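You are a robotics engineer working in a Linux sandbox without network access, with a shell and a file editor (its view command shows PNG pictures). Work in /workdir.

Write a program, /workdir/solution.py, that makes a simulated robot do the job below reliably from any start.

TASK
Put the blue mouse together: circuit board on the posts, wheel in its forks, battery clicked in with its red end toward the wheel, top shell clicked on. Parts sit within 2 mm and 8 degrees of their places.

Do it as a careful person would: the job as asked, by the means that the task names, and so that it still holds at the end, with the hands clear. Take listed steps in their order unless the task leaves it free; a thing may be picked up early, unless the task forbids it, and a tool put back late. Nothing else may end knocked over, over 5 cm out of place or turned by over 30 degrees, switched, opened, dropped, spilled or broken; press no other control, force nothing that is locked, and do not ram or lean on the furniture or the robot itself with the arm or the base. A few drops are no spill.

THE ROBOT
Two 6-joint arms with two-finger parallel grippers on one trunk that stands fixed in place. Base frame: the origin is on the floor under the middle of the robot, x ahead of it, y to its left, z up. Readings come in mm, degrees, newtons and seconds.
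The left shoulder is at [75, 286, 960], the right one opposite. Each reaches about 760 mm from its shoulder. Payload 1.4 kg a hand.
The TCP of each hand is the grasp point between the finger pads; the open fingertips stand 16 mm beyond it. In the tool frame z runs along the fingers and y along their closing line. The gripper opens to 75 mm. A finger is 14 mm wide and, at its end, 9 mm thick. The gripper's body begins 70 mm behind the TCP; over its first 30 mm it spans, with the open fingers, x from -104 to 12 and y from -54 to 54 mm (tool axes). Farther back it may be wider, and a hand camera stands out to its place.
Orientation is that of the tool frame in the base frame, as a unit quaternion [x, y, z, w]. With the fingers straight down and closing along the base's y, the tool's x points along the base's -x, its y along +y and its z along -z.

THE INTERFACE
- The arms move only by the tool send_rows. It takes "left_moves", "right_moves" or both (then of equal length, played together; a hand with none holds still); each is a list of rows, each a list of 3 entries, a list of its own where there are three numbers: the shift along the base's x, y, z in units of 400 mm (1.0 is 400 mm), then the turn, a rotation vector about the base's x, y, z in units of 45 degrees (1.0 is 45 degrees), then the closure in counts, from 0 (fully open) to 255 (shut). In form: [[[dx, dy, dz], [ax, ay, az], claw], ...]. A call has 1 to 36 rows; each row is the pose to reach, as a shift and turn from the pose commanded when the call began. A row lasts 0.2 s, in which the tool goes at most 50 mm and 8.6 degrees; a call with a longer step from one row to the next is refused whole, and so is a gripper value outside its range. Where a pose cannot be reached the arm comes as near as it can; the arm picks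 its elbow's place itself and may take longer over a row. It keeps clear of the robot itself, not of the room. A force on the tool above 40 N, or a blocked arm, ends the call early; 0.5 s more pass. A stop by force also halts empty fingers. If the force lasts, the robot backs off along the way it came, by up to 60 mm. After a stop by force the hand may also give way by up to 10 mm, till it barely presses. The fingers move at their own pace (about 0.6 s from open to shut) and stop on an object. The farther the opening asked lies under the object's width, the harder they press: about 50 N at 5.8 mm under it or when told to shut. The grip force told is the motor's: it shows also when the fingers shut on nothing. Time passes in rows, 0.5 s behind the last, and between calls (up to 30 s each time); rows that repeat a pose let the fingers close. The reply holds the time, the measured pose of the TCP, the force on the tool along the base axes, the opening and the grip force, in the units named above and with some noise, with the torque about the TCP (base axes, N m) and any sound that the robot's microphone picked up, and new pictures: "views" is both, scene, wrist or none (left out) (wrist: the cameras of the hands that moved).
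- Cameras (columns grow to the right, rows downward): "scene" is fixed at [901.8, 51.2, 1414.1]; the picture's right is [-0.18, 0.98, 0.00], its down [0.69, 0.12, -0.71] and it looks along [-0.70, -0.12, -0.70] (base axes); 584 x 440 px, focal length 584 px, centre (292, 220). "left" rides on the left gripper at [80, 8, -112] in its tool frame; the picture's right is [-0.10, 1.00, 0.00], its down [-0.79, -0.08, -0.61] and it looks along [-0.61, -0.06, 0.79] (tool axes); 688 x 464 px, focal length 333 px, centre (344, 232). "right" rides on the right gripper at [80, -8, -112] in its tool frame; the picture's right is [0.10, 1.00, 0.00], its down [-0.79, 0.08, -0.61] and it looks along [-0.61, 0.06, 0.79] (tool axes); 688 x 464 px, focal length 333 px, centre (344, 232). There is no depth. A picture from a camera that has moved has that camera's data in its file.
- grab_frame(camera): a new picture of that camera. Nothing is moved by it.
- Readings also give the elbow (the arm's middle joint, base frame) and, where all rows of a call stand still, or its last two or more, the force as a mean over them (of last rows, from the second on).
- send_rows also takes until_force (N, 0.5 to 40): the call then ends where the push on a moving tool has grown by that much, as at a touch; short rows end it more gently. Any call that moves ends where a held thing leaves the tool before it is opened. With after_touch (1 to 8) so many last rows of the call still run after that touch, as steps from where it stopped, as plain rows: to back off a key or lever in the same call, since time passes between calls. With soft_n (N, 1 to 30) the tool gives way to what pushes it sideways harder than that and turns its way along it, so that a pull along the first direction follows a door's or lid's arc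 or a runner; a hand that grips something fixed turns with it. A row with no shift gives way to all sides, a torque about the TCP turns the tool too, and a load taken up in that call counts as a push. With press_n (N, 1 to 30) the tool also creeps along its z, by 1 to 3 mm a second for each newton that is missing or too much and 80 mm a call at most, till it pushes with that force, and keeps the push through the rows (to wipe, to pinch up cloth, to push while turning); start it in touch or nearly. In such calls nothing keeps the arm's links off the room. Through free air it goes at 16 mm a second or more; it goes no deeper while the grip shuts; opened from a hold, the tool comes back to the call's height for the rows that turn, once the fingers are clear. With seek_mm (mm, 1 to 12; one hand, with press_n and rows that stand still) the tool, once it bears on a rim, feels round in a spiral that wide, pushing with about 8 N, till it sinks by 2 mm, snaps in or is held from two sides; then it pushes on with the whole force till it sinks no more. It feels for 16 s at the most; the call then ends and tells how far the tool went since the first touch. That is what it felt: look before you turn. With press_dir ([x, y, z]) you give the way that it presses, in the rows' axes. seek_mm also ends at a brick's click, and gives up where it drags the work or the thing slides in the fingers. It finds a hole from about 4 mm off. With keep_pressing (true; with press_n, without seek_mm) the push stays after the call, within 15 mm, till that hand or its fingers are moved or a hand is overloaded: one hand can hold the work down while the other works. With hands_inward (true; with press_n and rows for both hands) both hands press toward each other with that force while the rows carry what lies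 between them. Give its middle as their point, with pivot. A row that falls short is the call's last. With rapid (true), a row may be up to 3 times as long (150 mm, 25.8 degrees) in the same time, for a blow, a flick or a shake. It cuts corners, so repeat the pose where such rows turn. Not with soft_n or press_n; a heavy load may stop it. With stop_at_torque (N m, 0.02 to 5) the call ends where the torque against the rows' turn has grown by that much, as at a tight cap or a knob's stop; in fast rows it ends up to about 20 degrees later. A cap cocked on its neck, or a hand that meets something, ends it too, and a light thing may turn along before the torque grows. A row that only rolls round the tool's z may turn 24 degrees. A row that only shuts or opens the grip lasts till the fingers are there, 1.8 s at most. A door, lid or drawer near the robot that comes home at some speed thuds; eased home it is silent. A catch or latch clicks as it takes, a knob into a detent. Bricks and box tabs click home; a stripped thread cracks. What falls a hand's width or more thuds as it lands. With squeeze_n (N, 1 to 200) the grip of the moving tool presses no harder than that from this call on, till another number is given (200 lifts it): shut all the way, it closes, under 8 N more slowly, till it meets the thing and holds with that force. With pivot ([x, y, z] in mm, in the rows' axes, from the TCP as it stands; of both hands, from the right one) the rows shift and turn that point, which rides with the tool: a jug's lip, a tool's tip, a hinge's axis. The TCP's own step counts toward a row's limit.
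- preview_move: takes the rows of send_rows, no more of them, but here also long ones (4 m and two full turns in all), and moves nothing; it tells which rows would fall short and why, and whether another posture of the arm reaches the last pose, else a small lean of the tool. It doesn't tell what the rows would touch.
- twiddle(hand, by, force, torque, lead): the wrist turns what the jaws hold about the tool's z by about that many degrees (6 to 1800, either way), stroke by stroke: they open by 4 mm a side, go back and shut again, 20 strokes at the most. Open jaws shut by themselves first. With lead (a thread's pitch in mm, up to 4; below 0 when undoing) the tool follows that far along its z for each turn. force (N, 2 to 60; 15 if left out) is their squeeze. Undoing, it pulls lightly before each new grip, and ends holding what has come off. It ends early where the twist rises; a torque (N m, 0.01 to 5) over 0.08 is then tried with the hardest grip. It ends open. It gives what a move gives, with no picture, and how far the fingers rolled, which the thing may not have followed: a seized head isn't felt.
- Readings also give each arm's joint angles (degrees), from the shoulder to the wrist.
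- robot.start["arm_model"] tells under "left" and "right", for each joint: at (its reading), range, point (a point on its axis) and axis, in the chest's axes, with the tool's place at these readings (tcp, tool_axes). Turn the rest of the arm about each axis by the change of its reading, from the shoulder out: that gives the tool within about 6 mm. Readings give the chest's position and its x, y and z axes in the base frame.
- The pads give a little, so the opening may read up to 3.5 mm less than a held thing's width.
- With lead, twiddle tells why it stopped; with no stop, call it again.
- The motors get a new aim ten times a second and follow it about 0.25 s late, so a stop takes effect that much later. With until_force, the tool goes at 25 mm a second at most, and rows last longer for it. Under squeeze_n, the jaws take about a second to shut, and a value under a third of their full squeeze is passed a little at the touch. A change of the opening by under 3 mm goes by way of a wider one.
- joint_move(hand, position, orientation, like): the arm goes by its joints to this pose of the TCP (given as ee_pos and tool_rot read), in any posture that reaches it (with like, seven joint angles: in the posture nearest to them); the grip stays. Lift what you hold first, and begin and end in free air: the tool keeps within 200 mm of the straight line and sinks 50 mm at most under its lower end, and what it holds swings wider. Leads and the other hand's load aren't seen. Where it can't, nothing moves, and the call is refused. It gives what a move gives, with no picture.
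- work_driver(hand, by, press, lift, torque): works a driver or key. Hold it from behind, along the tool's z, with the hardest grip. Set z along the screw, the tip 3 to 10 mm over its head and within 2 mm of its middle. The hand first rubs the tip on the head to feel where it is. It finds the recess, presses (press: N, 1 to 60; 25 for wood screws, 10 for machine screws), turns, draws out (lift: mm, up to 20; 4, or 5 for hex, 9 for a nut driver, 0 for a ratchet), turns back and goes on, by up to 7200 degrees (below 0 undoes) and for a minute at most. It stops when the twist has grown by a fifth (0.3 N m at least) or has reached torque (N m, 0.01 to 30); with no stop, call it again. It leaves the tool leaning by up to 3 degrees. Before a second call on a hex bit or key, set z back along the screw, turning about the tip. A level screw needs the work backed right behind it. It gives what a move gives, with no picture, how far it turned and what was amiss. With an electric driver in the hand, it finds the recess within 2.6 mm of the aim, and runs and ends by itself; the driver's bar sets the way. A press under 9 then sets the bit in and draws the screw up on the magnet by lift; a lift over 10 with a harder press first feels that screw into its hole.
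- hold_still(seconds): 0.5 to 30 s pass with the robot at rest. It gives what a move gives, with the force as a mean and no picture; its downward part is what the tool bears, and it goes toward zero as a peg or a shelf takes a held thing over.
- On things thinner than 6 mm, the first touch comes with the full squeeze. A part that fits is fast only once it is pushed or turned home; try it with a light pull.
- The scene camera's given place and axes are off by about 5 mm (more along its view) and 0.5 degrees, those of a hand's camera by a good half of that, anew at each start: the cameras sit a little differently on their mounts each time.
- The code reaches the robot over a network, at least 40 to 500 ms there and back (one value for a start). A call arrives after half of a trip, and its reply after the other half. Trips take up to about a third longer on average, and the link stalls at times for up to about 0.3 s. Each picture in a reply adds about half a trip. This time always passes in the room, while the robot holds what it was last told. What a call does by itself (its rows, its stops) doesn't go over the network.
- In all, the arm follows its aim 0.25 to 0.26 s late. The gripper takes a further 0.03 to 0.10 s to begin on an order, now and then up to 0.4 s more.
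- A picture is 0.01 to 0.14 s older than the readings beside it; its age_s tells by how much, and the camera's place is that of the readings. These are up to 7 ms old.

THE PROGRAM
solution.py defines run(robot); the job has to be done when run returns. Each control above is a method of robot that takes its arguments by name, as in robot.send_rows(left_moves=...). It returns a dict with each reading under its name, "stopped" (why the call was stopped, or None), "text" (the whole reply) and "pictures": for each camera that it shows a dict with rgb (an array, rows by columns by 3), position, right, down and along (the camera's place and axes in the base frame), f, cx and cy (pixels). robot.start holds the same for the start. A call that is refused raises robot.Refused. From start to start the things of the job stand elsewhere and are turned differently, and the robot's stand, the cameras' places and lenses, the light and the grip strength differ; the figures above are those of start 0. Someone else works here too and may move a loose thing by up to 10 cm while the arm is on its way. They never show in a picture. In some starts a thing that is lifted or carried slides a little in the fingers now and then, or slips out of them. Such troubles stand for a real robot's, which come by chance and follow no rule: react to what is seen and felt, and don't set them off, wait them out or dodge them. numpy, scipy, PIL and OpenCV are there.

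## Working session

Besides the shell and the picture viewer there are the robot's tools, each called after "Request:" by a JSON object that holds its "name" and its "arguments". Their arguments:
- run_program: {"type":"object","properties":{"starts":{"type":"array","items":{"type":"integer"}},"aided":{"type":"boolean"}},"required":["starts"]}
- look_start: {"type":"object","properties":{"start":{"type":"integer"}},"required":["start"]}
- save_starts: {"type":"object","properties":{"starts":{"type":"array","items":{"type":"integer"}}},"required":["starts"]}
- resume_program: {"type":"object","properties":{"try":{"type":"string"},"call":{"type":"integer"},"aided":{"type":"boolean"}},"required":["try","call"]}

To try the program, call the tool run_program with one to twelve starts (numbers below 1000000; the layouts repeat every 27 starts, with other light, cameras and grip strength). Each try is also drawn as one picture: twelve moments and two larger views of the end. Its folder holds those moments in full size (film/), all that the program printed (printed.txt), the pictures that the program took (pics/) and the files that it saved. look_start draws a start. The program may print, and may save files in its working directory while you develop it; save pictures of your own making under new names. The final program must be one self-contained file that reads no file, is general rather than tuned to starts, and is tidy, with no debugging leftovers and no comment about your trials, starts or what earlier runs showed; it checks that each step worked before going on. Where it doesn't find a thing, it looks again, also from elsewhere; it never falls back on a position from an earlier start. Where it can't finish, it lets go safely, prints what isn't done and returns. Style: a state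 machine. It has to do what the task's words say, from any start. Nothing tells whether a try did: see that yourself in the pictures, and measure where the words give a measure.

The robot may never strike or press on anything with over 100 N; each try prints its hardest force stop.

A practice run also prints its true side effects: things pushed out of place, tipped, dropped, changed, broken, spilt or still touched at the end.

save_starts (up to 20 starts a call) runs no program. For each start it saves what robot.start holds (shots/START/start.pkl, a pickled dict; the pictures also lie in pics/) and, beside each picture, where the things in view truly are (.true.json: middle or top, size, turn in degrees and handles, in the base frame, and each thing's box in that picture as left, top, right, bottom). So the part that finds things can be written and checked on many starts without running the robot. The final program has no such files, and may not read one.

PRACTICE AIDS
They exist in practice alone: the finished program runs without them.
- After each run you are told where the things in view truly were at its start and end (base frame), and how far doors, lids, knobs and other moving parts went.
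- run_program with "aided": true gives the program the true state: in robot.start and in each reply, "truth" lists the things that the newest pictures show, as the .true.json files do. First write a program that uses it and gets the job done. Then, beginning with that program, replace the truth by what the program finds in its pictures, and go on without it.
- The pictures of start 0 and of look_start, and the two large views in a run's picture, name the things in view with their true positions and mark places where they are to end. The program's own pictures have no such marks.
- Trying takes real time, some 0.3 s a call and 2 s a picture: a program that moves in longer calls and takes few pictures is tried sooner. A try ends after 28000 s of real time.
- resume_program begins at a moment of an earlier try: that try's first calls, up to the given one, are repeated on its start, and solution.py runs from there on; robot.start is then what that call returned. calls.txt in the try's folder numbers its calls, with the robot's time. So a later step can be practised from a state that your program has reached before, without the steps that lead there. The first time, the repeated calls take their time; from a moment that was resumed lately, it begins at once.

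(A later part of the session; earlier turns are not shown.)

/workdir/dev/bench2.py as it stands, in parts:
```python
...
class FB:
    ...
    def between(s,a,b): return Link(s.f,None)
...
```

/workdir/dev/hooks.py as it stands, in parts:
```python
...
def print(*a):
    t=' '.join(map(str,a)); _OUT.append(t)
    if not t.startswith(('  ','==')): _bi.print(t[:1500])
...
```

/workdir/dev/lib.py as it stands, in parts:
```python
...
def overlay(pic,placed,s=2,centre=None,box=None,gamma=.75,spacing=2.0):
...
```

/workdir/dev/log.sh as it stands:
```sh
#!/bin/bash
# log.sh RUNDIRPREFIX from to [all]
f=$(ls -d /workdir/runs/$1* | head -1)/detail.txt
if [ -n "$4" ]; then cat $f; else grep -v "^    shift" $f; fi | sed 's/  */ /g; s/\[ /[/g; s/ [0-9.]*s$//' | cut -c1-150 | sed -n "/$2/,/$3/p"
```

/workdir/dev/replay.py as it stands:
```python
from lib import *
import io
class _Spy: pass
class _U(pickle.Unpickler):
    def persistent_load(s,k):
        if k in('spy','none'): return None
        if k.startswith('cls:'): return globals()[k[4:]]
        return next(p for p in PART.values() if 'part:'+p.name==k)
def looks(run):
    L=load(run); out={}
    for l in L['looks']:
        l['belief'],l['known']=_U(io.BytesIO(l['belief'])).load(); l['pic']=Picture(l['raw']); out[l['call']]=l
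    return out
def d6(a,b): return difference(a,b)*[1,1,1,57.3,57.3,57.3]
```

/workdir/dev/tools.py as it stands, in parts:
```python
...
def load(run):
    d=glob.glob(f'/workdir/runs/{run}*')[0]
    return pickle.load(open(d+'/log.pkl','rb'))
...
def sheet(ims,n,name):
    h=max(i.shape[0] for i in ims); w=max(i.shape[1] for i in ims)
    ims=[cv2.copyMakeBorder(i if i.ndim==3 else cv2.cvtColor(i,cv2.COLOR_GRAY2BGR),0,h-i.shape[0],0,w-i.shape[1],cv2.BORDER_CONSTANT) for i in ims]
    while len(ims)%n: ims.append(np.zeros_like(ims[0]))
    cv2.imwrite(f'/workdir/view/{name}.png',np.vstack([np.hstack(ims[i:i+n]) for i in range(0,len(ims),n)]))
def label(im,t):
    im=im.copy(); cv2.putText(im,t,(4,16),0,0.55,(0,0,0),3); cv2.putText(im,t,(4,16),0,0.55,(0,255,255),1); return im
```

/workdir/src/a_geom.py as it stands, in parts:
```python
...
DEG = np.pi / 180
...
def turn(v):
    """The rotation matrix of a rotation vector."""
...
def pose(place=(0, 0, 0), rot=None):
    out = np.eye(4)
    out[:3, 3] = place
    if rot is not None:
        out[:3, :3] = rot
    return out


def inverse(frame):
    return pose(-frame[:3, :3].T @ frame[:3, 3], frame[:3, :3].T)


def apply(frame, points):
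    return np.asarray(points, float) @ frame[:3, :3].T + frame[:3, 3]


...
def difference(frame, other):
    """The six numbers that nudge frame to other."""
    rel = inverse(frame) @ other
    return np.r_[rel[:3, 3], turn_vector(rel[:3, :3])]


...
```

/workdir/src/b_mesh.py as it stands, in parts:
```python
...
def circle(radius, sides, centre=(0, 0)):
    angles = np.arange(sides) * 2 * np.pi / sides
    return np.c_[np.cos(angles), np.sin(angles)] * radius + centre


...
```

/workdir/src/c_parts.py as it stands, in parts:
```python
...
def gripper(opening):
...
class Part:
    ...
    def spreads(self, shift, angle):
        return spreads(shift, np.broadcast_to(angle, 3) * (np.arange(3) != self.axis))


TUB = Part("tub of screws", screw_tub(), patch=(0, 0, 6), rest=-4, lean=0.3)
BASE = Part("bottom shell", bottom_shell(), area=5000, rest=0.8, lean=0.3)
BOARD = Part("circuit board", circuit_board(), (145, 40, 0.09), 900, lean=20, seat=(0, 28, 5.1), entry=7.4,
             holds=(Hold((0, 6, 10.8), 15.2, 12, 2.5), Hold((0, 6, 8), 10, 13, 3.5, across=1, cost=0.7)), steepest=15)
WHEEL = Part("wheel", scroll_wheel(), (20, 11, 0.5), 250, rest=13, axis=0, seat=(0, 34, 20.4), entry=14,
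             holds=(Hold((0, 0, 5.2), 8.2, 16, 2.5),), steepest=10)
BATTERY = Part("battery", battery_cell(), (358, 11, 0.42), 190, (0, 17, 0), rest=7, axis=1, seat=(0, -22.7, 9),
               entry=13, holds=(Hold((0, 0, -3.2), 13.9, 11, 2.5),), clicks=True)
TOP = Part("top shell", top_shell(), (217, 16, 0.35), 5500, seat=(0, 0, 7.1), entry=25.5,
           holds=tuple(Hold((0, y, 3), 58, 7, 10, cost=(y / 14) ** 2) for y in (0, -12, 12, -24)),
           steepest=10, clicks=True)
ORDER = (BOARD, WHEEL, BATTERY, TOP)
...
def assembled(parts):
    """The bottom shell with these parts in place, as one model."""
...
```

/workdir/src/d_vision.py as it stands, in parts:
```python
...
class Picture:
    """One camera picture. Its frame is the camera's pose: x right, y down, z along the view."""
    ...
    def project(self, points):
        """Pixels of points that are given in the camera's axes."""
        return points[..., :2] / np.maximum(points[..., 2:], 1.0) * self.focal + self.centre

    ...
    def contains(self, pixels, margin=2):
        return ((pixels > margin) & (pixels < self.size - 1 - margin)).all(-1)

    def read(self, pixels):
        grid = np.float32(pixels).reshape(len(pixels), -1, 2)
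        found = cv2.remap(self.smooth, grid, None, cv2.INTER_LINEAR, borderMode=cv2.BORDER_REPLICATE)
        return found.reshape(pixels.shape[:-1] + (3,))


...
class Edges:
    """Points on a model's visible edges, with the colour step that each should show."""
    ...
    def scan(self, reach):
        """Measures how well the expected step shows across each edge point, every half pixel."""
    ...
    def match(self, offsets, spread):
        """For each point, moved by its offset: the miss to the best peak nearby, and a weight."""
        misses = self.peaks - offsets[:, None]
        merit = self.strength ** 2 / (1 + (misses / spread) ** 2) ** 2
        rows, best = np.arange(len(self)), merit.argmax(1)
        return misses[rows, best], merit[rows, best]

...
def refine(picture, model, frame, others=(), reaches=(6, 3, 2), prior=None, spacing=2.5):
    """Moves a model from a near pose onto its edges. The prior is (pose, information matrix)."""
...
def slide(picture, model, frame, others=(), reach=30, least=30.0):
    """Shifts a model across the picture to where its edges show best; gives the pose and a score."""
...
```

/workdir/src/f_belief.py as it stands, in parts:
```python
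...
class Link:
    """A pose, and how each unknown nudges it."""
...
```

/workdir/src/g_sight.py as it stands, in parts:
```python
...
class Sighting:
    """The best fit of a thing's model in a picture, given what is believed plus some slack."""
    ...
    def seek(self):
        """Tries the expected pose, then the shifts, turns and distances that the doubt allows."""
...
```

```bash
cd /workdir && dev/log.sh 020_start31 '== reach circuit' '== release' | grep -v -E "battery|top shell|tub of|travel|look #|exert #[0-9]* 0" | head -70
```

```text
== reach circuit board #7 t=19 cpu=21 ('left', (0, 6, 10.8), 0, 1, 15, 4, '')
 grip #8 27.2 -> 27.5 0.0 F [0.4 -0.1 -0.2]
 circuit board ok *0.46 s0.9 d1.5 n363 | 0.46 s0.3 d1.7 n368 [-172.1 -120.1 -4. 14.1 -20.1 68.2]
 circuit board ok *0.45 s0.8 d0.5 n411 | 0.46 s0.1 d0.6 n412 [-172.2 -120.5 -4. 14.1 -20.1 68.2]
 circuit board ok *0.44 s0.8 d0.6 n420 | 0.44 s0.2 d1.1 n423 [-172.3 -120.4 -3.9 14.3 -20. 68.2]
== pick circuit board #15 t=43 cpu=24
 grip #16 0.0 -> 14.2 55.1 F [-0.8 0.7 0.8]
 circuit board ok *0.44 s2.0 d0.7 n344 | 0.46 s0.4 d0.8 n373 [-175.9 -120.1 27.7 13.6 -18.1 67.8]
== carry circuit board #18 t=47 cpu=25
 circuit board ok 0.40 s0.5 d0.1 n343 | *0.43 s0.1 d0.2 n367 [0.6 0.8 47. 0.2 -1.3 0. ]
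 bottom shell ok *0.46 s1.0 d2.6 n373 | 0.29 s0.8 d0.6 n378 [437.9 117.1 764.5]
== align circuit board #20 t=52 cpu=27
 circuit board ok *0.33 s0.5 d0.4 n366 | 0.33 s0.2 d1.0 n372 [0.4 0.3 24.7 -0.5 0.2 -0.1]
 bottom shell ok *0.56 s0.9 d0.5 n434 [437.7 117.1 765.2]
 circuit board NO 0.26 s0.6 d0.3 n368 | 0.27 s0.5 d1.9 n372 [0.1 0.7 14.7 -0.4 0.1 -0.1]
 bottom shell ok *0.55 s0.7 d0.4 n450 [437.6 117.1 765.1]
== insert circuit board #27 t=64 cpu=30
 exert #33 5 went [-0.8 -1.7 -0.8] lead [-10.8 1. -16. ] F [-0.4 0.3 4.9] op 14.1 gap 3.5
 exert #34 7 went [-0.7 -0.4 -0.8] lead [-15.7 -0.4 -22.4] F [-0. 0.1 6.8] op 14.1 gap 2.7
 exert #35 9 went [-0.3 -0.6 -1. ] lead [-20.9 -0.2 -28.3] F [0.2 0.6 8.6] op 14.1 gap 1.7
Setback with the circuit board: it has stopped 4 mm above its seat.
== recover circuit board #37 t=79 cpu=30
== carry circuit board #38 t=81 cpu=30
 circuit board ok *0.41 s1.1 d0.5 n366 | 0.41 s0.2 d0.7 n356 [-1.9 0.4 40.5 -0.9 0.3 0. ]
 bottom shell ok *0.43 s2.3 d1.5 n378 | 0.43 s0.5 d1.5 n377 [437.4 116.8 765.1]
== align circuit board #40 t=83 cpu=32
 circuit board ok *0.34 s0.8 d0.4 n366 | 0.35 s0.3 d1.0 n366 [0. 0.4 25.7 -0.8 -0.3 0.4]
 bottom shell ok *0.50 s1.2 d0.8 n455 | 0.50 s0.5 d0.8 n456 [437.3 116.9 764.9]
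 circuit board NO 0.26 s0.6 d0.3 n366 | 0.26 s0.5 d2.1 n372 [0.3 0.6 14.1 -0.7 -0.2 0.4]
 bottom shell ok *0.53 s0.7 d0.5 n505 | 0.53 s0.7 d0.5 n504 [437.3 117. 764.7]
== insert circuit board #50 t=100 cpu=37
 exert #56 5 went [-0.8 -0.9 -1.6] lead [-11. 0.3 -15.3] F [-1.2 0.8 4.6] op 14.1 gap 3.4
 exert #57 7 went [-0.3 -1.2 -0.6] lead [-16.4 0.6 -22.7] F [-0.7 0.6 6.9] op 14.1 gap 2.8
 exert #58 9 went [0.1 -0.4 -0.5] lead [-21.8 -0.2 -29.2] F [0.4 0.2 9.8] op 14.1 gap 2.2
Setback with the circuit board: it has stopped 6 mm above its seat.
== recover circuit board #60 t=115 cpu=37
== carry circuit board #61 t=117 cpu=37
 circuit board ok *0.42 s0.8 d0.4 n364 | 0.42 s0.2 d0.6 n362 [-0.3 1.3 44. -0.5 0.2 0.3]
 bottom shell ok *0.46 s1.1 d0.8 n346 | 0.46 s0.2 d0.7 n345 [437.3 117. 764.9]
== align circuit board #63 t=119 cpu=39
 circuit board ok *0.33 s0.6 d0.3 n371 | 0.33 s0.2 d0.8 n363 [0.2 1.5 25.1 -0.5 0. 0.2]
 bottom shell ok *0.51 s1.4 d0.7 n437 | 0.51 s0.4 d0.7 n438 [437.3 117. 764.8]
 circuit board NO 0.25 s0.7 d0.4 n369 | 0.27 s0.5 d2.1 n375 [-0.5 2.2 13.5 -0.6 0.2 -0. ]
 bottom shell ok *0.56 s0.8 d0.3 n421 [437.3 117.1 764.7]
== insert circuit board #72 t=134 cpu=42
 exert #79 5 went [-1. -1.6 -1.1] lead [-11. 1. -16.] F [0.3 -0.4 5.1] op 14.1 gap 3.3
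 exert #80 7 went [-0.1 -1.2 -0.7] lead [-17. 0.6 -22.9] F [0.6 -0.7 8. ] op 14.1 gap 2.6
 exert #81 9 went [-0.4 -0.2 -0.3] lead [-21.8 -0.1 -29.7] F [0.8 -0.5 9.4] op 14.1 gap 2.3
Setback with the circuit board: it has stopped 5 mm above its seat.
== recover circuit board #83 t=151 cpu=42
== carry circuit board #84 t=152 cpu=42
 circuit board ok *0.41 s0.6 d0.3 n363 | 0.39 s0.1 d0.3 n351 [-1.7 0.4 40.1 -0.5 0.5 -0.1]
 bottom shell ok *0.44 s2.2 d1.7 n382 | 0.44 s0.6 d1.7 n379 [437. 116.9 765. ]
== align circuit board #86 t=154 cpu=44
 circuit board NO 0.30 s0.4 d0.2 n366 | 0.30 s0.2 d0.8 n360 [0.8 -0.8 24.7 -0.2 0. 0.1]
 bottom shell ok *0.51 s0.8 d0.6 n456 | 0.52 s0.5 d0.6 n456 [437. 116.9 764.9]
 circuit board NO 0.23 s0.5 d0.3 n367 | 0.24 s0.8 d3.2 n381 [1.1 -0.1 12.6 -0.2 0.1 0.2]
 bottom shell ok *0.52 s0.7 d0.3 n493 | 0.52 s0.3 d0.3 n492 [437. 116.9 765. ]
== insert circuit board #98 t=174 cpu=48
== release circuit board #108 t=188 cpu=48
```

```bash
cd /workdir && dev/log.sh 020_start31 '== insert circuit board #27' '== carry' all | cut -c1-135; dev/log.sh 020_start31 '== insert circuit board #98' '== find wheel' all | grep -v travel| cut -c1-135; cd dev; python3 show.py 020_start31 board $(grep -E "look #" ../runs/020_start31/detail.txt | awk '{print $2}' | tr -d '#' | sed -n '7,10p')
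```

```text
== insert circuit board #27 t=64 cpu=30
 shift #28 asked [0.1 0.3 -2.5] went [-0.3 0.7 -3.3] twist 0.0 lead [-0.8 0.8 -2.9] F [-0.6 0.3 0.6] op 14.1
 shift #29 asked [0.2 -0.1 -2.5] went [0.3 0.1 -2.2] twist 0.0 lead [-0.9 0.6 -3.2] F [0.1 0.3 0.6] op 14.1
 shift #30 asked [0. -0.2 -2.5] went [-0.4 -0.2 -3.2] twist 0.0 lead [-0.5 0.6 -2.5] F [-0.3 -0. 0.7] op 14.1
 shift #31 asked [0.3 -0.1 -2.5] went [0.4 0.1 -0.6] twist 0.0 lead [-0.6 0.4 -4.4] F [-0.2 -0.2 2. ] op 14.1
 shift #32 asked [0. -0.1 -2.5] went [0.4 -0.3 -0.3] twist 0.1 lead [-0.9 0.5 -6.5] F [-2. 1.4 2.4] op 14.1
 exert #33 5 went [-0.8 -1.7 -0.8] lead [-10.8 1. -16. ] F [-0.4 0.3 4.9] op 14.1 gap 3.5
 exert #34 7 went [-0.7 -0.4 -0.8] lead [-15.7 -0.4 -22.4] F [-0. 0.1 6.8] op 14.1 gap 2.7
 exert #35 9 went [-0.3 -0.6 -1. ] lead [-20.9 -0.2 -28.3] F [0.2 0.6 8.6] op 14.1 gap 1.7
 exert #36 0 went [0.9 1.2 2.4] lead [-0.8 -1.1 -2.4] F [-1.1 0.8 -0.1] op 14.1 gap 4.1
 exert #37 0 went [0.2 0.2 0.3] lead [-0.2 -0.2 -0.3] F [0.8 -0.2 -0.1] op 14.1 gap 4.4
Setback with the circuit board: it has stopped 4 mm above its seat.
== recover circuit board #37 t=79 cpu=30
 shift #38 asked [0. 0. 35.] went [-1.8 1.2 30.3] twist 0.4 lead [1.5 -1.3 4.5] F [-0.3 0.1 -1.3] op 14.1
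== carry circuit board #38 t=81 cpu=30
== insert circuit board #98 t=174 cpu=48
 shift #99 asked [-0.4 0.3 -2.5] went [0.2 -0.1 -0.5] twist 0.2 lead [-0. 1.5 -1.2] F [0.4 -0.4 0.5] op 14.1
 shift #100 asked [-0.6 0.4 -2.5] went [-0.4 0.5 -1.8] twist 0.1 lead [-0.2 1.3 -1.9] F [0.5 -0.4 0. ] op 14.1
 shift #101 asked [-0.3 0.1 -2.5] went [-0.1 -0.3 -2.1] twist 0.1 lead [-0.4 1.7 -2.3] F [0.2 -0.2 0.3] op 14.1
 shift #102 asked [-0.3 0.2 -2.5] went [-0.2 0.3 -2.6] twist 0.1 lead [-0.5 1.6 -2.2] F [0.1 -0.3 0.7] op 14.1
 shift #103 asked [-0.1 0.1 -2.5] went [0.2 -0.3 -2.4] twist 0.0 lead [-0.8 2. -2.3] F [-0. 0.1 0.6] op 14.1
 shift #104 asked [-0.3 0.2 -2.5] went [-0.9 0.3 -2.4] twist 0.1 lead [-0.1 1.9 -2.4] F [0.6 -0.7 0.3] op 14.1
 shift #105 asked [0.3 0.1 -2.5] went [0. 0. -1.7] twist 0.1 lead [0.1 2. -3.2] F [-0.2 0. 1. ] op 14.1
 shift #106 asked [0.3 0. -2.5] went [0.4 0.3 -0.3] twist 0.1 lead [0.1 1.7 -5.4] F [-1.5 0.5 2.2] op 14.1
 shift #107 asked [0.1 -0.1 -2.5] went [0.7 0.2 -0.3] twist 0.2 lead [-0.4 1.4 -7.6] F [-1.7 0.5 3.2] op 14.1
 exert #108 0 went [0.2 -0.3 0.9] lead [-0.2 0.3 -0.9] F [-0.2 -0. -0.2] op 14.1 gap -1.5
== release circuit board #108 t=188 cpu=48
 grip #109 27.2 -> 27.1 0.1 F [0. -0.4 -0.1]
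 shift #110 asked [0. 0. 25.] went [-1.2 0.7 19.5] twist 0.5 lead [0.9 -0.2 4.7] F [0.5 -0.2 -1.4] op 27.1
 shift #111 asked [0. 0. 20.] went [-0.7 0.4 20.1] twist 0.3 lead [1.6 -0.5 4.6] F [-0.5 1. -1.2] op 74.5
== inspect circuit board #111 t=193 cpu=48
 look #112 left camera fingers *0.80 s1.3 d0.6 n258
 bottom shell ok *0.46 s0.8 d0.6 n749 | 0.46 s0.5 d0.6 n738 [437.3 116.8 765.2]
 circuit board NO 0.27 s0.7 d1.2 n379 | 0.27 s0.5 d2.1 n382 [0.5 -0.4 -1.5 0.1 -0.3 0.2]
 look #114 left camera fingers *0.70 s0.6 d0.2 n253
 bottom shell ok *0.63 s1.4 d2.6 n848 [437.6 116.7 765.5]
 circuit board ok *0.37 s1.0 d1.5 n363 | 0.37 s0.4 d1.8 n366 [0.5 0.6 -0.6 -0.5 1. 0.3]
== choose circuit board #114 t=200 cpu=52
== find wheel #114 t=200 cpu=52
```

View /workdir/view/a.png

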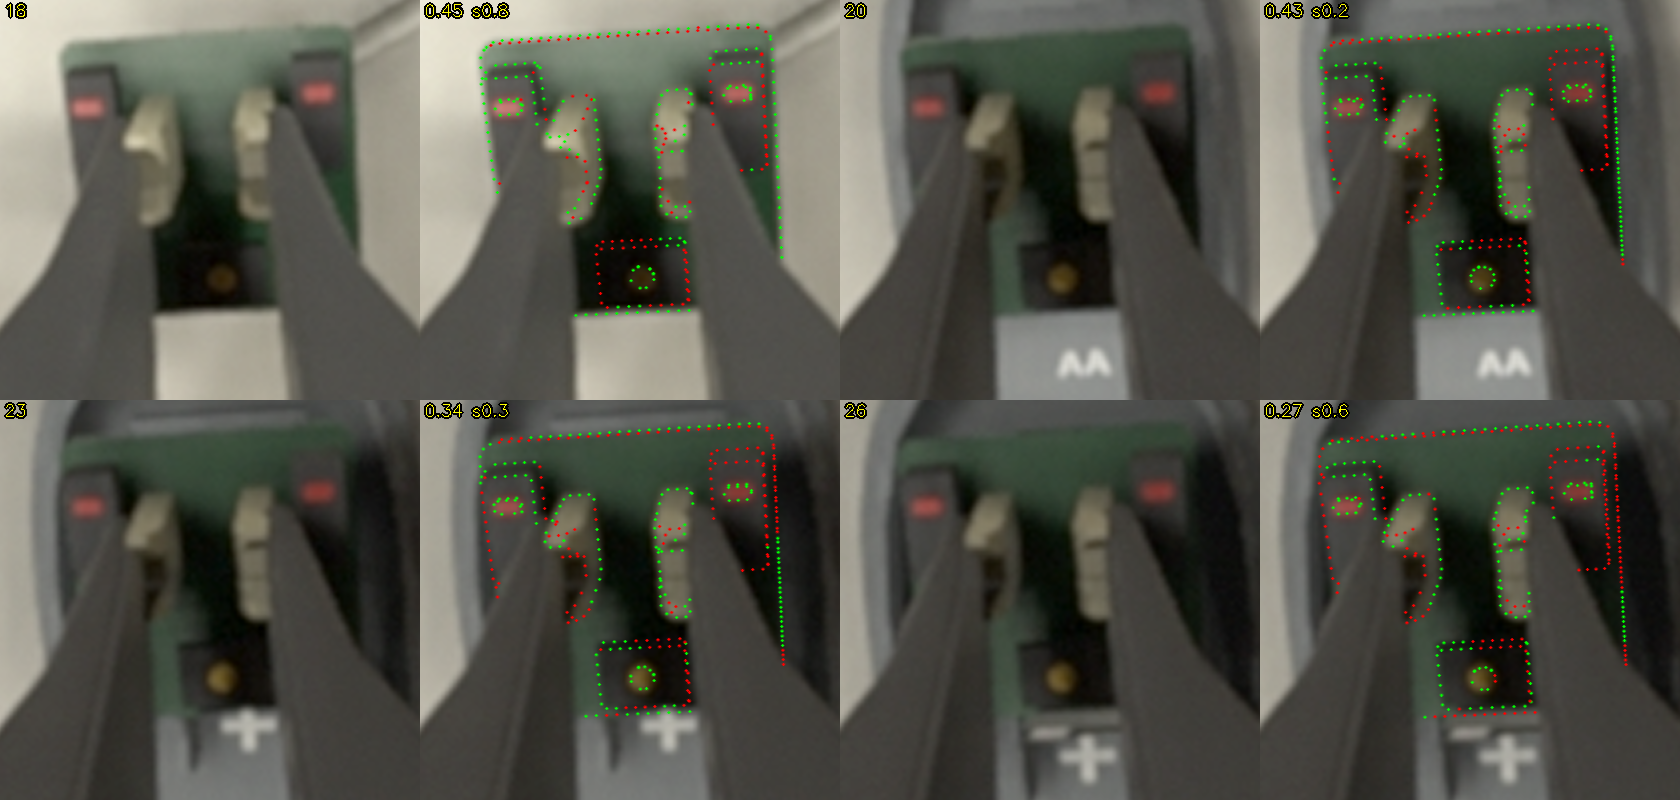

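```bash
cd /workdir/dev && cat > mkset.py <<'EOF'
# collects (picture, model, pose, others) for every accepted sighting, from the belief at the following look
from replay import *
import sys
out=[]
for d in sorted(glob.glob('/workdir/runs/0[12]*')):
    run=d.split('/')[-1]
    if int(run[:3])<19: continue
    try: L=looks(run)
    except Exception as e: print(run,e); continue
    txt=open(d+'/detail.txt').read().split('\n'); cur=None; oks={}
    for line in txt:
        if line.startswith('    look #'): cur=int(line.split()[1][1:]); oks[cur]=[]
        if line.startswith('    travel'): cur=None
        for p in (BASE,*ORDER):
            if cur and line.startswith('      '+p.name) and p.name not in oks[cur]: oks[cur].append(p.name)
    for c,l in L.items():
        b=l['belief']; side=l['camera'].split()[0]; seated=tuple(p for p in ORDER if p.name in l['seated'])
        fr={p.name:b.between(l['camera'],p.name).frame for p in (TUB,BASE,*ORDER) if p.name in b.frames and p.name in l['known']}
        out.append(dict(run=run,call=c,state=l['state'],raw=l['raw'],side=side,opening=b.arms[side].opening,hand=b.between(l['camera'],side).frame,frames=fr,seated=[p.name for p in seated],tried=oks.get(c,[]),
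            held=[n for n in fr if b.parents[n]==side],cam=b[l['camera']]))
pickle.dump(out,open('/workdir/dev/set.pk','wb')); print(len(out))
EOF
python3 mkset.py
cat > bias.py <<'EOF'
from lib import *
import collections,sys
S=pickle.load(open('set.pk','rb')); N={p.name:p for p in (TUB,BASE,*ORDER)}
def free(pic,model,fr,others):
    fr=slide(pic,model,fr,others,10,least=10)[0]
    return refine(pic,model,fr,others,(5,3,2,2),(fr,np.linalg.inv(spreads(10,5))))
R=collections.defaultdict(list)
for s in S:
    if s['state']!='inspect' or BASE.name not in s['frames']: continue
    for g in (1,1.5,2.2):
        raw=dict(s['raw']); m=np.percentile(raw['rgb'],70); raw['rgb']=np.float32(m*(raw['rgb']/m)**g); pic=Picture(raw)
        hand=[(gripper(s['opening']),s['hand'])]
        inside=[n for n in s['frames'] if N[n].seat and np.linalg.norm((inverse(s['frames'][BASE.name])@s['frames'][n])[:3,3]-N[n].seat)<6]
        oth=lambda n:hand+[(N[k].model,s['frames'][k]) for k in inside+[BASE.name] if k!=n]
        if TOP.name in inside: continue
        fb=free(pic,BASE.model,s['frames'][BASE.name],oth(BASE.name))
        for n in inside:
            f=free(pic,N[n].model,s['frames'][n],oth(n)); want=apply(fb.frame,N[n].seat)
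            R[s['run'][4:],s['side'],n,g].append(np.linalg.norm(f.frame[:3,3])-np.linalg.norm(want))
for k in sorted(set(k[:3] for k in R)): print(k,*[np.round(R[k+(g,)],1)[:4] for g in (1,1.5,2.2)])
EOF
python3 bias.py
```

```text
423
('start27', 'left', 'circuit board') [0.3] [0.3] [0.5]
('start27', 'right', 'battery') [5.1] [3.9] [2.6]
('start27', 'right', 'circuit board') [-0.   0.3] [0.2 0.5] [0.4 0.8]
('start27', 'right', 'wheel') [2.2 3.2] [5.2 5.5] [ 7.7 10.1]
('start28', 'right', 'battery') [4.9] [4.2] [3.]
('start28', 'right', 'circuit board') [0.5 0.1 0.6] [0.9 0.3 0.8] [1.1 0.4 0.9]
('start28', 'right', 'wheel') [2.2 1.5] [3.9 7.1] [ 5.9 11.1]
('start3', 'left', 'battery') [5.5] [5.] [3.5]
('start3', 'left', 'circuit board') [0.1 0.3 0.5] [0.3 0.5 0.5] [0.2 1.  0.5]
('start3', 'left', 'wheel') [2.5 1.7] [4.2 2.8] [6.  4.1]
('start31', 'left', 'battery') [6.2] [5.5] [5.]
('start31', 'left', 'circuit board') [-1.3 -0.1  0.5 -0.2] [0.2 0.4 0.7 0.6] [1.1 0.8 0.4 1.1]
('start31', 'left', 'wheel') [-1.6  3.8] [1.6 5.8] [4.9 8.5]
('start31', 'right', 'circuit board') [1.8] [1.9] [1.9]
('start37', 'left', 'battery') [5.1] [4.8] [3.7]
('start37', 'left', 'circuit board') [-0.2  0.4  0.3] [-0.   0.6  0.3] [0.2 0.8 0.1]
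('start37', 'left', 'wheel') [2.2 4.3] [4.3 6.8] [6.  8.8]
('start53', 'right', 'battery') [6.6 4.4 2.5] [5.5 3.  1.6] [ 3.6  1.7 -8.2]
('start53', 'right', 'circuit board') [ 0.5  0.4 -0.7  1.6] [ 1.1  1.1 -0.1  1.3] [1.7 1.4 0.6 1.5]
('start53', 'right', 'wheel') [2.5 2.4 3.4 3.2] [3.2 5.1 6.4 3.2] [6.1 6.3 8.4 0.9]
```

```bash
cd /workdir/dev && cat > bias2.py <<'EOF'
from lib import *
import collections,sys
S=pickle.load(open('set.pk','rb')); N={p.name:p for p in (TUB,BASE,*ORDER)}
def free(pic,model,fr,others,cov=spreads(10,5)):
    fr=slide(pic,model,fr,others,14,least=10)[0]
    return refine(pic,model,fr,others,(5,3,2,2),(fr,np.linalg.inv(cov)))
C=collections.defaultdict(list)
for s in S:
    if BASE.name not in s['frames'] or BASE.name in s['held']: continue
    pic=Picture(s['raw']); B=s['frames'][BASE.name]; hand=[(gripper(s['opening']),s['hand'])]
    oth=lambda n:hand+[(N[k].model,s['frames'][k]) for k in s['frames'] if k!=n]
    if not pic.contains(pic.project(apply(B,BASE.corners)),-10).all(): continue
    fb=free(pic,BASE.model,B,oth(BASE.name),spreads(10,(0.4,0.4,3)))
    if fb.score<0.45 or fb.count<500: continue
    for p,z in ((WHEEL,12.2),(BATTERY,6.2),(TOP,-0.8),(BOARD,None)):
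        if p.name not in s['frames'] or p.name in s['held']: continue
        rel=inverse(B)@s['frames'][p.name]; seated=np.linalg.norm(rel[:3,3]-p.seat)<6
        if seated: z=p.seat[2]
        elif z is None or np.linalg.norm(rel[:2,3]-{WHEEL:(-70,35),BATTERY:(72,0),TOP:(135,0)}[p])>15: continue
        f=free(pic,p.model,fb.frame@rel,oth(p.name))
        if f.score<0.3 or f.count<60 or not pic.contains(pic.project(apply(f.frame,p.corners)),0).all(): continue
        v=inverse(fb.frame); o=v[:3,3]; q=apply(v,f.frame[:3,3]); k=(z-o[2])/(q[2]-o[2])
        C[p.name,bool(seated)].append(dict(raw=s['raw'],true=pose(f.frame[:3,3]*k,f.frame[:3,:3]),others=oth(p.name),run=s['run'][4:]+s['side'][0],err=(1/k-1)*100,score=f.score))
for k,v in C.items():
    by=collections.defaultdict(list)
    for x in v: by[x['run']].append(x['err'])
    print(k,len(v),'median %.1f'%np.median([x['err'] for x in v]),{r:round(float(np.median(e)),1) for r,e in by.items()})
class PP(pickle.Pickler):
    def persistent_id(s,o):
        if isinstance(o,Model): return next((p.name for p in N.values() if p.model is o),None) or 'g%f'%(2*np.abs(o.points[:,1]).min())
PP(open('known.pk','wb')).dump(dict(C))
EOF
time python3 bias2.py
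```

```text
('battery', False) 55 median 1.4 {'start3l': 0.9, 'start27l': 1.0, 'start27r': 0.2, 'start28l': 1.3, 'start28r': 0.9, 'start29l': 2.5, 'start29r': 0.5, 'start31l': 2.0, 'start37l': 0.3, 'start53r': 0.9}
('wheel', False) 33 median 1.6 {'start3l': 0.8, 'start27l': 1.8, 'start28l': 0.4, 'start28r': 0.7, 'start29l': 2.3, 'start31l': 2.1, 'start37l': 0.9, 'start53r': 1.6}
('circuit board', True) 53 median 0.3 {'start3l': 0.4, 'start27l': 0.6, 'start27r': 0.2, 'start28r': 0.5, 'start31l': -0.0, 'start37l': 0.3, 'start37r': 0.7, 'start53r': 0.2}
('top shell', False) 50 median 0.3 {'start3l': -0.0, 'start27l': 1.8, 'start27r': -1.8, 'start28l': 1.0, 'start28r': 0.6, 'start29l': 0.4, 'start37l': 0.3, 'start53r': -0.0}
('wheel', True) 61 median 1.2 {'start3l': 0.7, 'start3r': 3.5, 'start27r': 1.2, 'start28r': 1.6, 'start31l': 1.8, 'start37l': 1.6, 'start37r': 1.5, 'start53r': 0.6}
('battery', True) 28 median 0.6 {'start27r': 1.6, 'start28r': 2.5, 'start31l': 2.7, 'start37l': 2.5, 'start37r': 4.5, 'start53r': 0.4}
real	0m51.834s
user	0m48.786s
sys	0m3.243s
```

```bash
cd /workdir && dev/log.sh 020_start31 '== find wheel' '== carry wheel' | grep -E "^==|wheel|grip.*0.0 ->" | grep -v -E "== (choose|plan|recover|pick)" | cut -c1-110 | head -60; echo; dev/log.sh 020_start28 '== pick top' '== pick top shell #2[0-9]* XX' | cut -c1-130 | head -22
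```

```text
== find wheel #114 t=200 cpu=52
 recognise wheel [414.2 191.2 777. ] 0.42 n99 [414.8 192.2 770.8]
 recognise wheel [412.8 191.3 777.6] 0.42 n98 [414.6 192.3 771.4]
 wheel NO 0.41 s0.9 d3.9 n99 [-71.7 2.7 -7.7 -0. 0. -1.1]
 recognise wheel [667.5 34.9 777. ] 0.11 n76 [681.1 43.3 791.4]
 recognise wheel [698.1 40.6 777. ] 0.16 n73 [698.6 52.4 769.1]
 recognise wheel [664. 29.2 777. ] 0.16 n78 [652.9 14.4 775.6]
 recognise wheel [453.6 -158.5 777. ] 0.16 n80 [466.2 -159.8 782.1]
 recognise wheel [657.1 -49.9 777. ] 0.15 n103 [653.2 -39.5 773.5]
 recognise wheel [635.6 17.1 777. ] 0.08 n109 [635.5 -2.1 767.4]
 recognise wheel [678.4 44.8 777. ] 0.14 n94 [689.9 58.5 783.5]
 recognise wheel [677. 18. 777.] 0.17 n87 [672.8 21.5 771. ]
 recognise wheel [719.1 35.6 777. ] 0.11 n77 [718.2 33.3 777.2]
Setback with the wheel: the wheel was not found.
== find wheel #139 t=260 cpu=65
 recognise wheel [415.3 192.3 777. ] 0.43 n100 [415.6 193.3 771.2]
 recognise wheel [412.3 193.2 777.6] 0.43 n100 [415.5 193.4 771.6]
 wheel ok *0.42 s0.9 d4.3 n99 [-70.1 4.7 -11.1 -0. 0.4 -0.2]
== reach wheel #141 t=264 cpu=67 ('left', (0, 0, 5.2), 0, -1, 0, 0, '')
 wheel ok 0.44 s1.2 d2.4 n104 | *0.49 s0.5 d2.6 n93 [-71.7 6.6 -11.2 -0. -0.1 -0.1]
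 wheel ok *0.44 s0.6 d1.5 n112 | 0.45 s0.4 d2.1 n110 [-71.5 7.2 -12.4 -0. -0.7 -0.3]
 wheel ok *0.44 s1.0 d0.6 n126 | 0.40 s0.2 d0.5 n124 [-71.1 7.1 -12.5 0. -0.7 -0.3]
 grip #151 0.0 -> 15.3 55.6 F [0.2 -0. 0.7]
Setback with the wheel: the fingers have not closed on it.
== find wheel #154 t=286 cpu=69
 recognise wheel [413.8 192.7 777. ] 0.43 n110 [415. 194.7 771.9]
 recognise wheel [415.9 196.2 777.2] 0.42 n110 [414.5 194.5 773.1]
 wheel ok *0.42 s0.9 d7.7 n108 [-70.9 5.1 -12.1 0. 2.2 0.4]
== reach wheel #156 t=288 cpu=79 ('left', (0, 0, 5.2), 0, 1, 10, 0, '')
 wheel ok *0.44 s1.4 d4.8 n109 | 0.46 s1.0 d5.2 n105 [-70.8 1.4 -7.8 0.1 1.6 -0.1]
 wheel ok 0.39 s0.8 d0.5 n114 | *0.42 s1.0 d5.3 n110 [-70.5 -0.6 -12. 0.1 0. -0.6]
 wheel ok *0.41 s0.5 d0.9 n125 | 0.42 s0.7 d2.4 n141 [-70.5 -0.5 -11.5 0.1 -0. -0.6]
 grip #166 0.0 -> 15.6 54.9 F [-1.3 0.7 0.5]
Setback with the wheel: the fingers have not closed on it.
== find wheel #168 t=319 cpu=81
 recognise wheel [413.3 191. 777. ] 0.43 n103 [412. 190.6 771.9]
 recognise wheel [410.3 190.5 777.5] 0.44 n98 [412.1 190.4 771.3]
 wheel ok *0.43 s1.0 d8.5 n100 [-69.5 0.9 -12.7 0.1 0.6 1.7]
== reach wheel #170 t=322 cpu=88 ('left', (0, 0, 5.2), 0, -1, 0, 0, '')
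 wheel ok 0.43 s2.1 d6.6 n101 | *0.47 s1.2 d6.4 n94 [-72. 6.3 -12.1 0.1 0.8 1.1]
 wheel ok 0.43 s0.7 d0.8 n112 | *0.47 s0.3 d0.9 n109 [-71.6 6.7 -12.8 0.1 -0.8 0.9]
 wheel ok *0.44 s0.9 d1.0 n120 | 0.42 s0.3 d1.4 n121 [-71.3 6.4 -12.1 0.1 -0.6 0.9]
 grip #180 0.0 -> 15.5 54.7 F [-1.8 0. 0.6]
Setback with the wheel: the fingers have not closed on it.
== find wheel #182 t=349 cpu=90
 recognise wheel [413.5 190. 777. ] 0.42 n102 [413.5 191.3 772.3]
 recognise wheel [414.6 196.3 777.3] 0.43 n102 [413.7 191.1 771.7]
 wheel ok *0.43 s1.0 d8.8 n101 [-68.4 2.1 -13.1 0.1 0.6 0.4]
== reach wheel #184 t=352 cpu=97 ('left', (0, 0, 5.2), 0, 1, 10, 0, '')
 wheel ok *0.42 s1.4 d4.3 n109 | 0.43 s0.8 d4.4 n107 [-70.6 0.5 -10.7 0.1 0.4 0.8]
 wheel ok *0.43 s0.4 d0.3 n120 | 0.44 s0.4 d1.8 n122 [-70.7 0.4 -10.7 0.1 0.5 0.7]
 wheel ok *0.39 s1.3 d0.7 n135 | 0.41 s0.7 d1.3 n139 [-70.6 0.1 -10.6 0.1 0.3 0.7]
 grip #194 0.0 -> 14.4 55.2 F [0.7 -0.8 1.1]
Setback with the wheel: the fingers have not closed on it.
== find wheel #196 t=379 cpu=99
 recognise wheel [413.9 191.8 777. ] 0.44 n99 [414. 192.9 771.8]
 recognise wheel [410.3 191. 777.8] 0.43 n98 [413.8 193. 772.3]
 wheel ok *0.43 s1.0 d8.7 n99 [-69.5 4. -12.8 0.1 0.5 1. ]
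== reach wheel #198 t=384 cpu=106 ('right', (0, 0, 5.2), 0, -1, -35, 0, '')
 wheel ok *0.53 s1.3 d17.4 n120 | 0.53 s1.0 d17.8 n123 [-69.1 4.4 -12.6 0.2 -0.1 1.5]

== pick top shell #205 t=375 cpu=72
 grip #206 0.0 -> 55.9 49.3 F [1.6 0.3 1. ]
 #207 stopped in row 6 (right hand): the held thing left the tool; the commanded pose is now the measured one
Setback with the top shell: the arm was stopped: stopped in row 6 (right hand): the held thing left the tool; the commanded pose i
== recover top shell #207 t=380 cpu=72
 grip #208 65.0 -> 65.0 0.0 F [-2.5 -0.4 0. ]
== choose top shell #208 t=381 cpu=72
== find top shell #208 t=381 cpu=72
 travel #209 right [551.3 -168. 876. ] miss [-0.1 0.4 4.2] q [15. 49. 60. 53. 88. 1.] F [5.7 1.1 0.5]
 look #210 right camera fingers 0.32 s0.4 d0.2 n249
 recognise top shell [572.9 -168.2 778. ] 0.89 n299 [586.2 -158.6 767.9]
 top shell ok *0.90 s0.4 d3.6 n300 [141.6 -1. -7.6 0. -0.1 -2.5]
 tub of screws ok *0.58 s1.6 d0.5 n293 [577.3 119.6 767.1]
== plan top shell #210 t=384 cpu=74
== reach top shell #210 t=384 cpu=75 ('right', (0, 0, 3), 0, -1, -20, 0, '')
 grip #211 65.0 -> 65.2 0.1 F [0.4 0.1 -0.1]
 travel #212 right [581. -163.2 833.4] miss [-1.3 -0.2 -4.9] q [14. 60. 47. 56. 78. -27.] F [1.7 0.4 0.6]
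 look #213 right camera fingers *0.78 s1.1 d0.5 n246
 top shell ok *0.81 s1.0 d1.6 n292 [141.2 -1.1 -7.6 0.1 -0. -2.5]
 look #215 right camera fingers *0.78 s0.9 d0.4 n246
 top shell ok *0.70 s0.9 d0.8 n337 [141.1 -1.3 -7.5 0.1 -0. -2.5]
 look #217 right camera fingers *0.81 s0.8 d0.4 n247
```

```bash
cd /workdir/dev && cat > known.py <<'EOF'
from lib import *
N={p.name:p for p in (TUB,BASE,*ORDER)}
class UU(pickle.Unpickler):
    def persistent_load(s,k): return N[k].model if k in N else gripper(float(k[1:]))
K=UU(open('/workdir/dev/known.pk','rb')).load()
for v in K.values():
    for x in v: x['pic']=Picture(x['raw'])
def marked(pic,model,frame,others,z,cen,box):
    im=overlay(pic,[],z,cen,box); e=Edges(pic,model,frame,others,spacing=1.5); lo=cen-np.array(box)/2/z
    if len(e):
        e.scan(3); w=e.match(np.zeros(len(e)),1.2)[1]
        for u,ww in zip((e.pixels-lo)*z,w): cv2.circle(im,tuple(np.round(u*8).astype(int)),7,(0,255,0) if ww>0.2 else (0,0,255),-1,cv2.LINE_AA,3)
    return im
EOF
cat > t12.py <<'EOF'
from known import *
ims=[]; seen=set()
for x in sorted(K['wheel',False],key=lambda x:x['true'][2,3])+sorted(K['wheel',True],key=lambda x:x['true'][2,3])[:8]:
    key=x['run'],round(x['true'][2,3]/40)
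    if key in seen: continue
    seen.add(key)
    pic=x['pic']; cen=pic.project(x['true'][:3,3]); z=230/(24*pic.focal/x['true'][2,3])
    ims+=[label(overlay(pic,[],z,cen,(280,320)),x['run']+' %.1f%%'%x['err']),marked(pic,WHEEL.model,x['true'],x['others'],z,cen,(280,320))]
sheet(ims[:18],6,'a')
EOF
python3 t12.py
```

```text
(no output)
```

View /workdir/view/a.png

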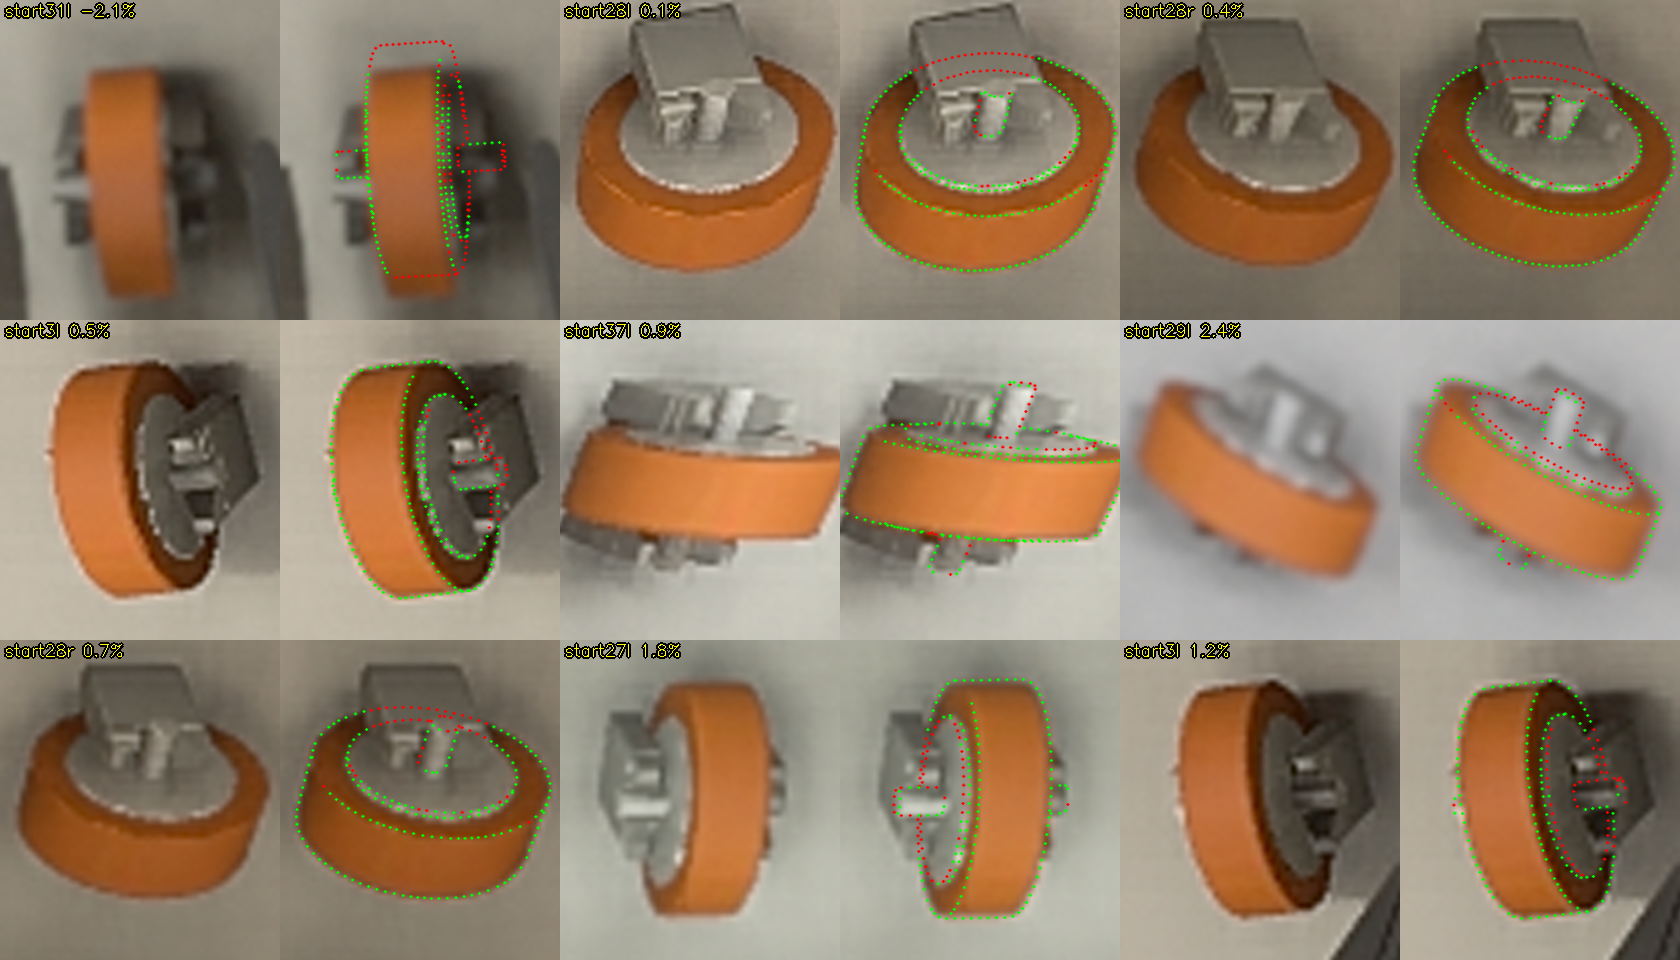

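```bash
cd /workdir/dev && nproc && cat > bench3.py <<'EOF'
from lib import *
import collections,sys,multiprocessing as mp
cv2.setNumThreads(1)
S=pickle.load(open('set.pk','rb')); N={p.name:p for p in (TUB,BASE,*ORDER)}
class FB:
    def __init__(s,f,cov): s.f,s.c=f,cov
    def between(s,a,b): return Link(s.f,None)
    def doubt(s,l): return s.c
def job(i):
    s=S[i]; rng=np.random.default_rng(i); pic=Picture(s['raw']); out=[]; hand=[(gripper(s['opening']),s['hand'])]
    for n in s['tried']:
        p=N[n]
        if n not in s['frames']: continue
        seated=tuple(N[k] for k in s['seated']); model=assembled(seated) if p is BASE else p.model
        others=[k for k in s['frames'] if k!=n and not (p is BASE and k in s['seated'])]
        oth=hand+[(N[k].model,s['frames'][k]) for k in others]
        T=Sighting(FB(s['frames'][n],p.spreads(3,3)),pic,0,0,model,oth).seek()
        out.append((i,n,'true',T.fit.frame,T.score,T.fit.count))
        t=T.fit.frame; up=inverse(s['cam'])[:3,:3]
        for kind in ('shift','turn','away'):
            a=rng.uniform(0,6.28); d=up@np.array([np.cos(a),np.sin(a),0])
            if kind=='shift': g=pose(d*rng.uniform(18,30))@t
            if kind=='turn': g=t@pose(p.centre)@pose(rot=turn(Z*DEG*rng.choice([40,-40,90,-90,180 if p is not WHEEL else 60])))@pose(-p.centre)
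            if kind=='away': g=pose(d*rng.uniform(40,70))@t
            F=Sighting(FB(g,p.spreads(5,5)),pic,0,0,model,oth).seek(); e=difference(t,F.fit.frame)
            if p.axis is not None: e[3+p.axis]=0
            if F.fit.count>30 and F.surprise<6 and (np.linalg.norm(pic.project(t[:3,3])-pic.project(F.fit.frame[:3,3]))>8 or np.linalg.norm(e[3:])>15*DEG): out.append((i,n,kind,F.fit.frame,F.score,F.fit.count))
    return out
if __name__=='__main__':
    with mp.Pool() as P: R=sum(P.map(job,range(len(S)),4),[])
    pickle.dump(R,open('fits.pk','wb'))
    for n in N:
        for kind in ('true','shift','turn','away'):
            v=[r[4] for r in R if r[1]==n and r[2]==kind]
            if v: print('%-14s%-6s%4d'%(n,kind,len(v)),np.percentile(v,[0,5,25,50,75,95,100]))
EOF
OMP_NUM_THREADS=1 OPENBLAS_NUM_THREADS=1 timeout 570 python3 bench3.py
```

```text
2
bottom shell  true   102 [0.33 0.46 0.55 0.65 0.7  0.76 0.82]
bottom shell  shift   21 [0.06 0.07 0.14 0.21 0.31 0.48 0.9 ]
bottom shell  turn   100 [0.01 0.05 0.07 0.11 0.15 0.51 0.81]
bottom shell  away    97 [0.02 0.05 0.07 0.1  0.14 0.24 0.57]
circuit board true    97 [0.04 0.22 0.32 0.47 0.57 0.69 0.74]
circuit board shift   58 [0.02 0.07 0.12 0.15 0.18 0.25 0.28]
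circuit board turn    96 [0.04 0.07 0.12 0.15 0.23 0.33 0.36]
circuit board away    96 [0.   0.02 0.05 0.08 0.12 0.35 0.67]
wheel         true    92 [0.17 0.39 0.45 0.54 0.62 0.7  0.76]
wheel         shift   38 [0.   0.08 0.12 0.18 0.37 0.65 0.79]
wheel         turn    92 [0.06 0.07 0.09 0.11 0.15 0.27 0.37]
wheel         away    80 [0.   0.   0.03 0.08 0.13 0.57 0.69]
battery       true    56 [0.37 0.43 0.54 0.62 0.65 0.77 0.83]
battery       shift   16 [0.07 0.09 0.12 0.22 0.26 0.33 0.36]
battery       turn    56 [0.06 0.07 0.09 0.11 0.18 0.29 0.64]
battery       away    42 [0.   0.03 0.07 0.11 0.19 0.37 0.52]
top shell     true    49 [0.07 0.4  0.61 0.71 0.75 0.91 1.05]
top shell     shift    5 [0.03 0.06 0.17 0.18 0.33 0.33 0.34]
top shell     turn    49 [0.03 0.05 0.1  0.13 0.24 0.51 0.66]
top shell     away    46 [0.   0.01 0.04 0.08 0.15 0.31 0.36]
```

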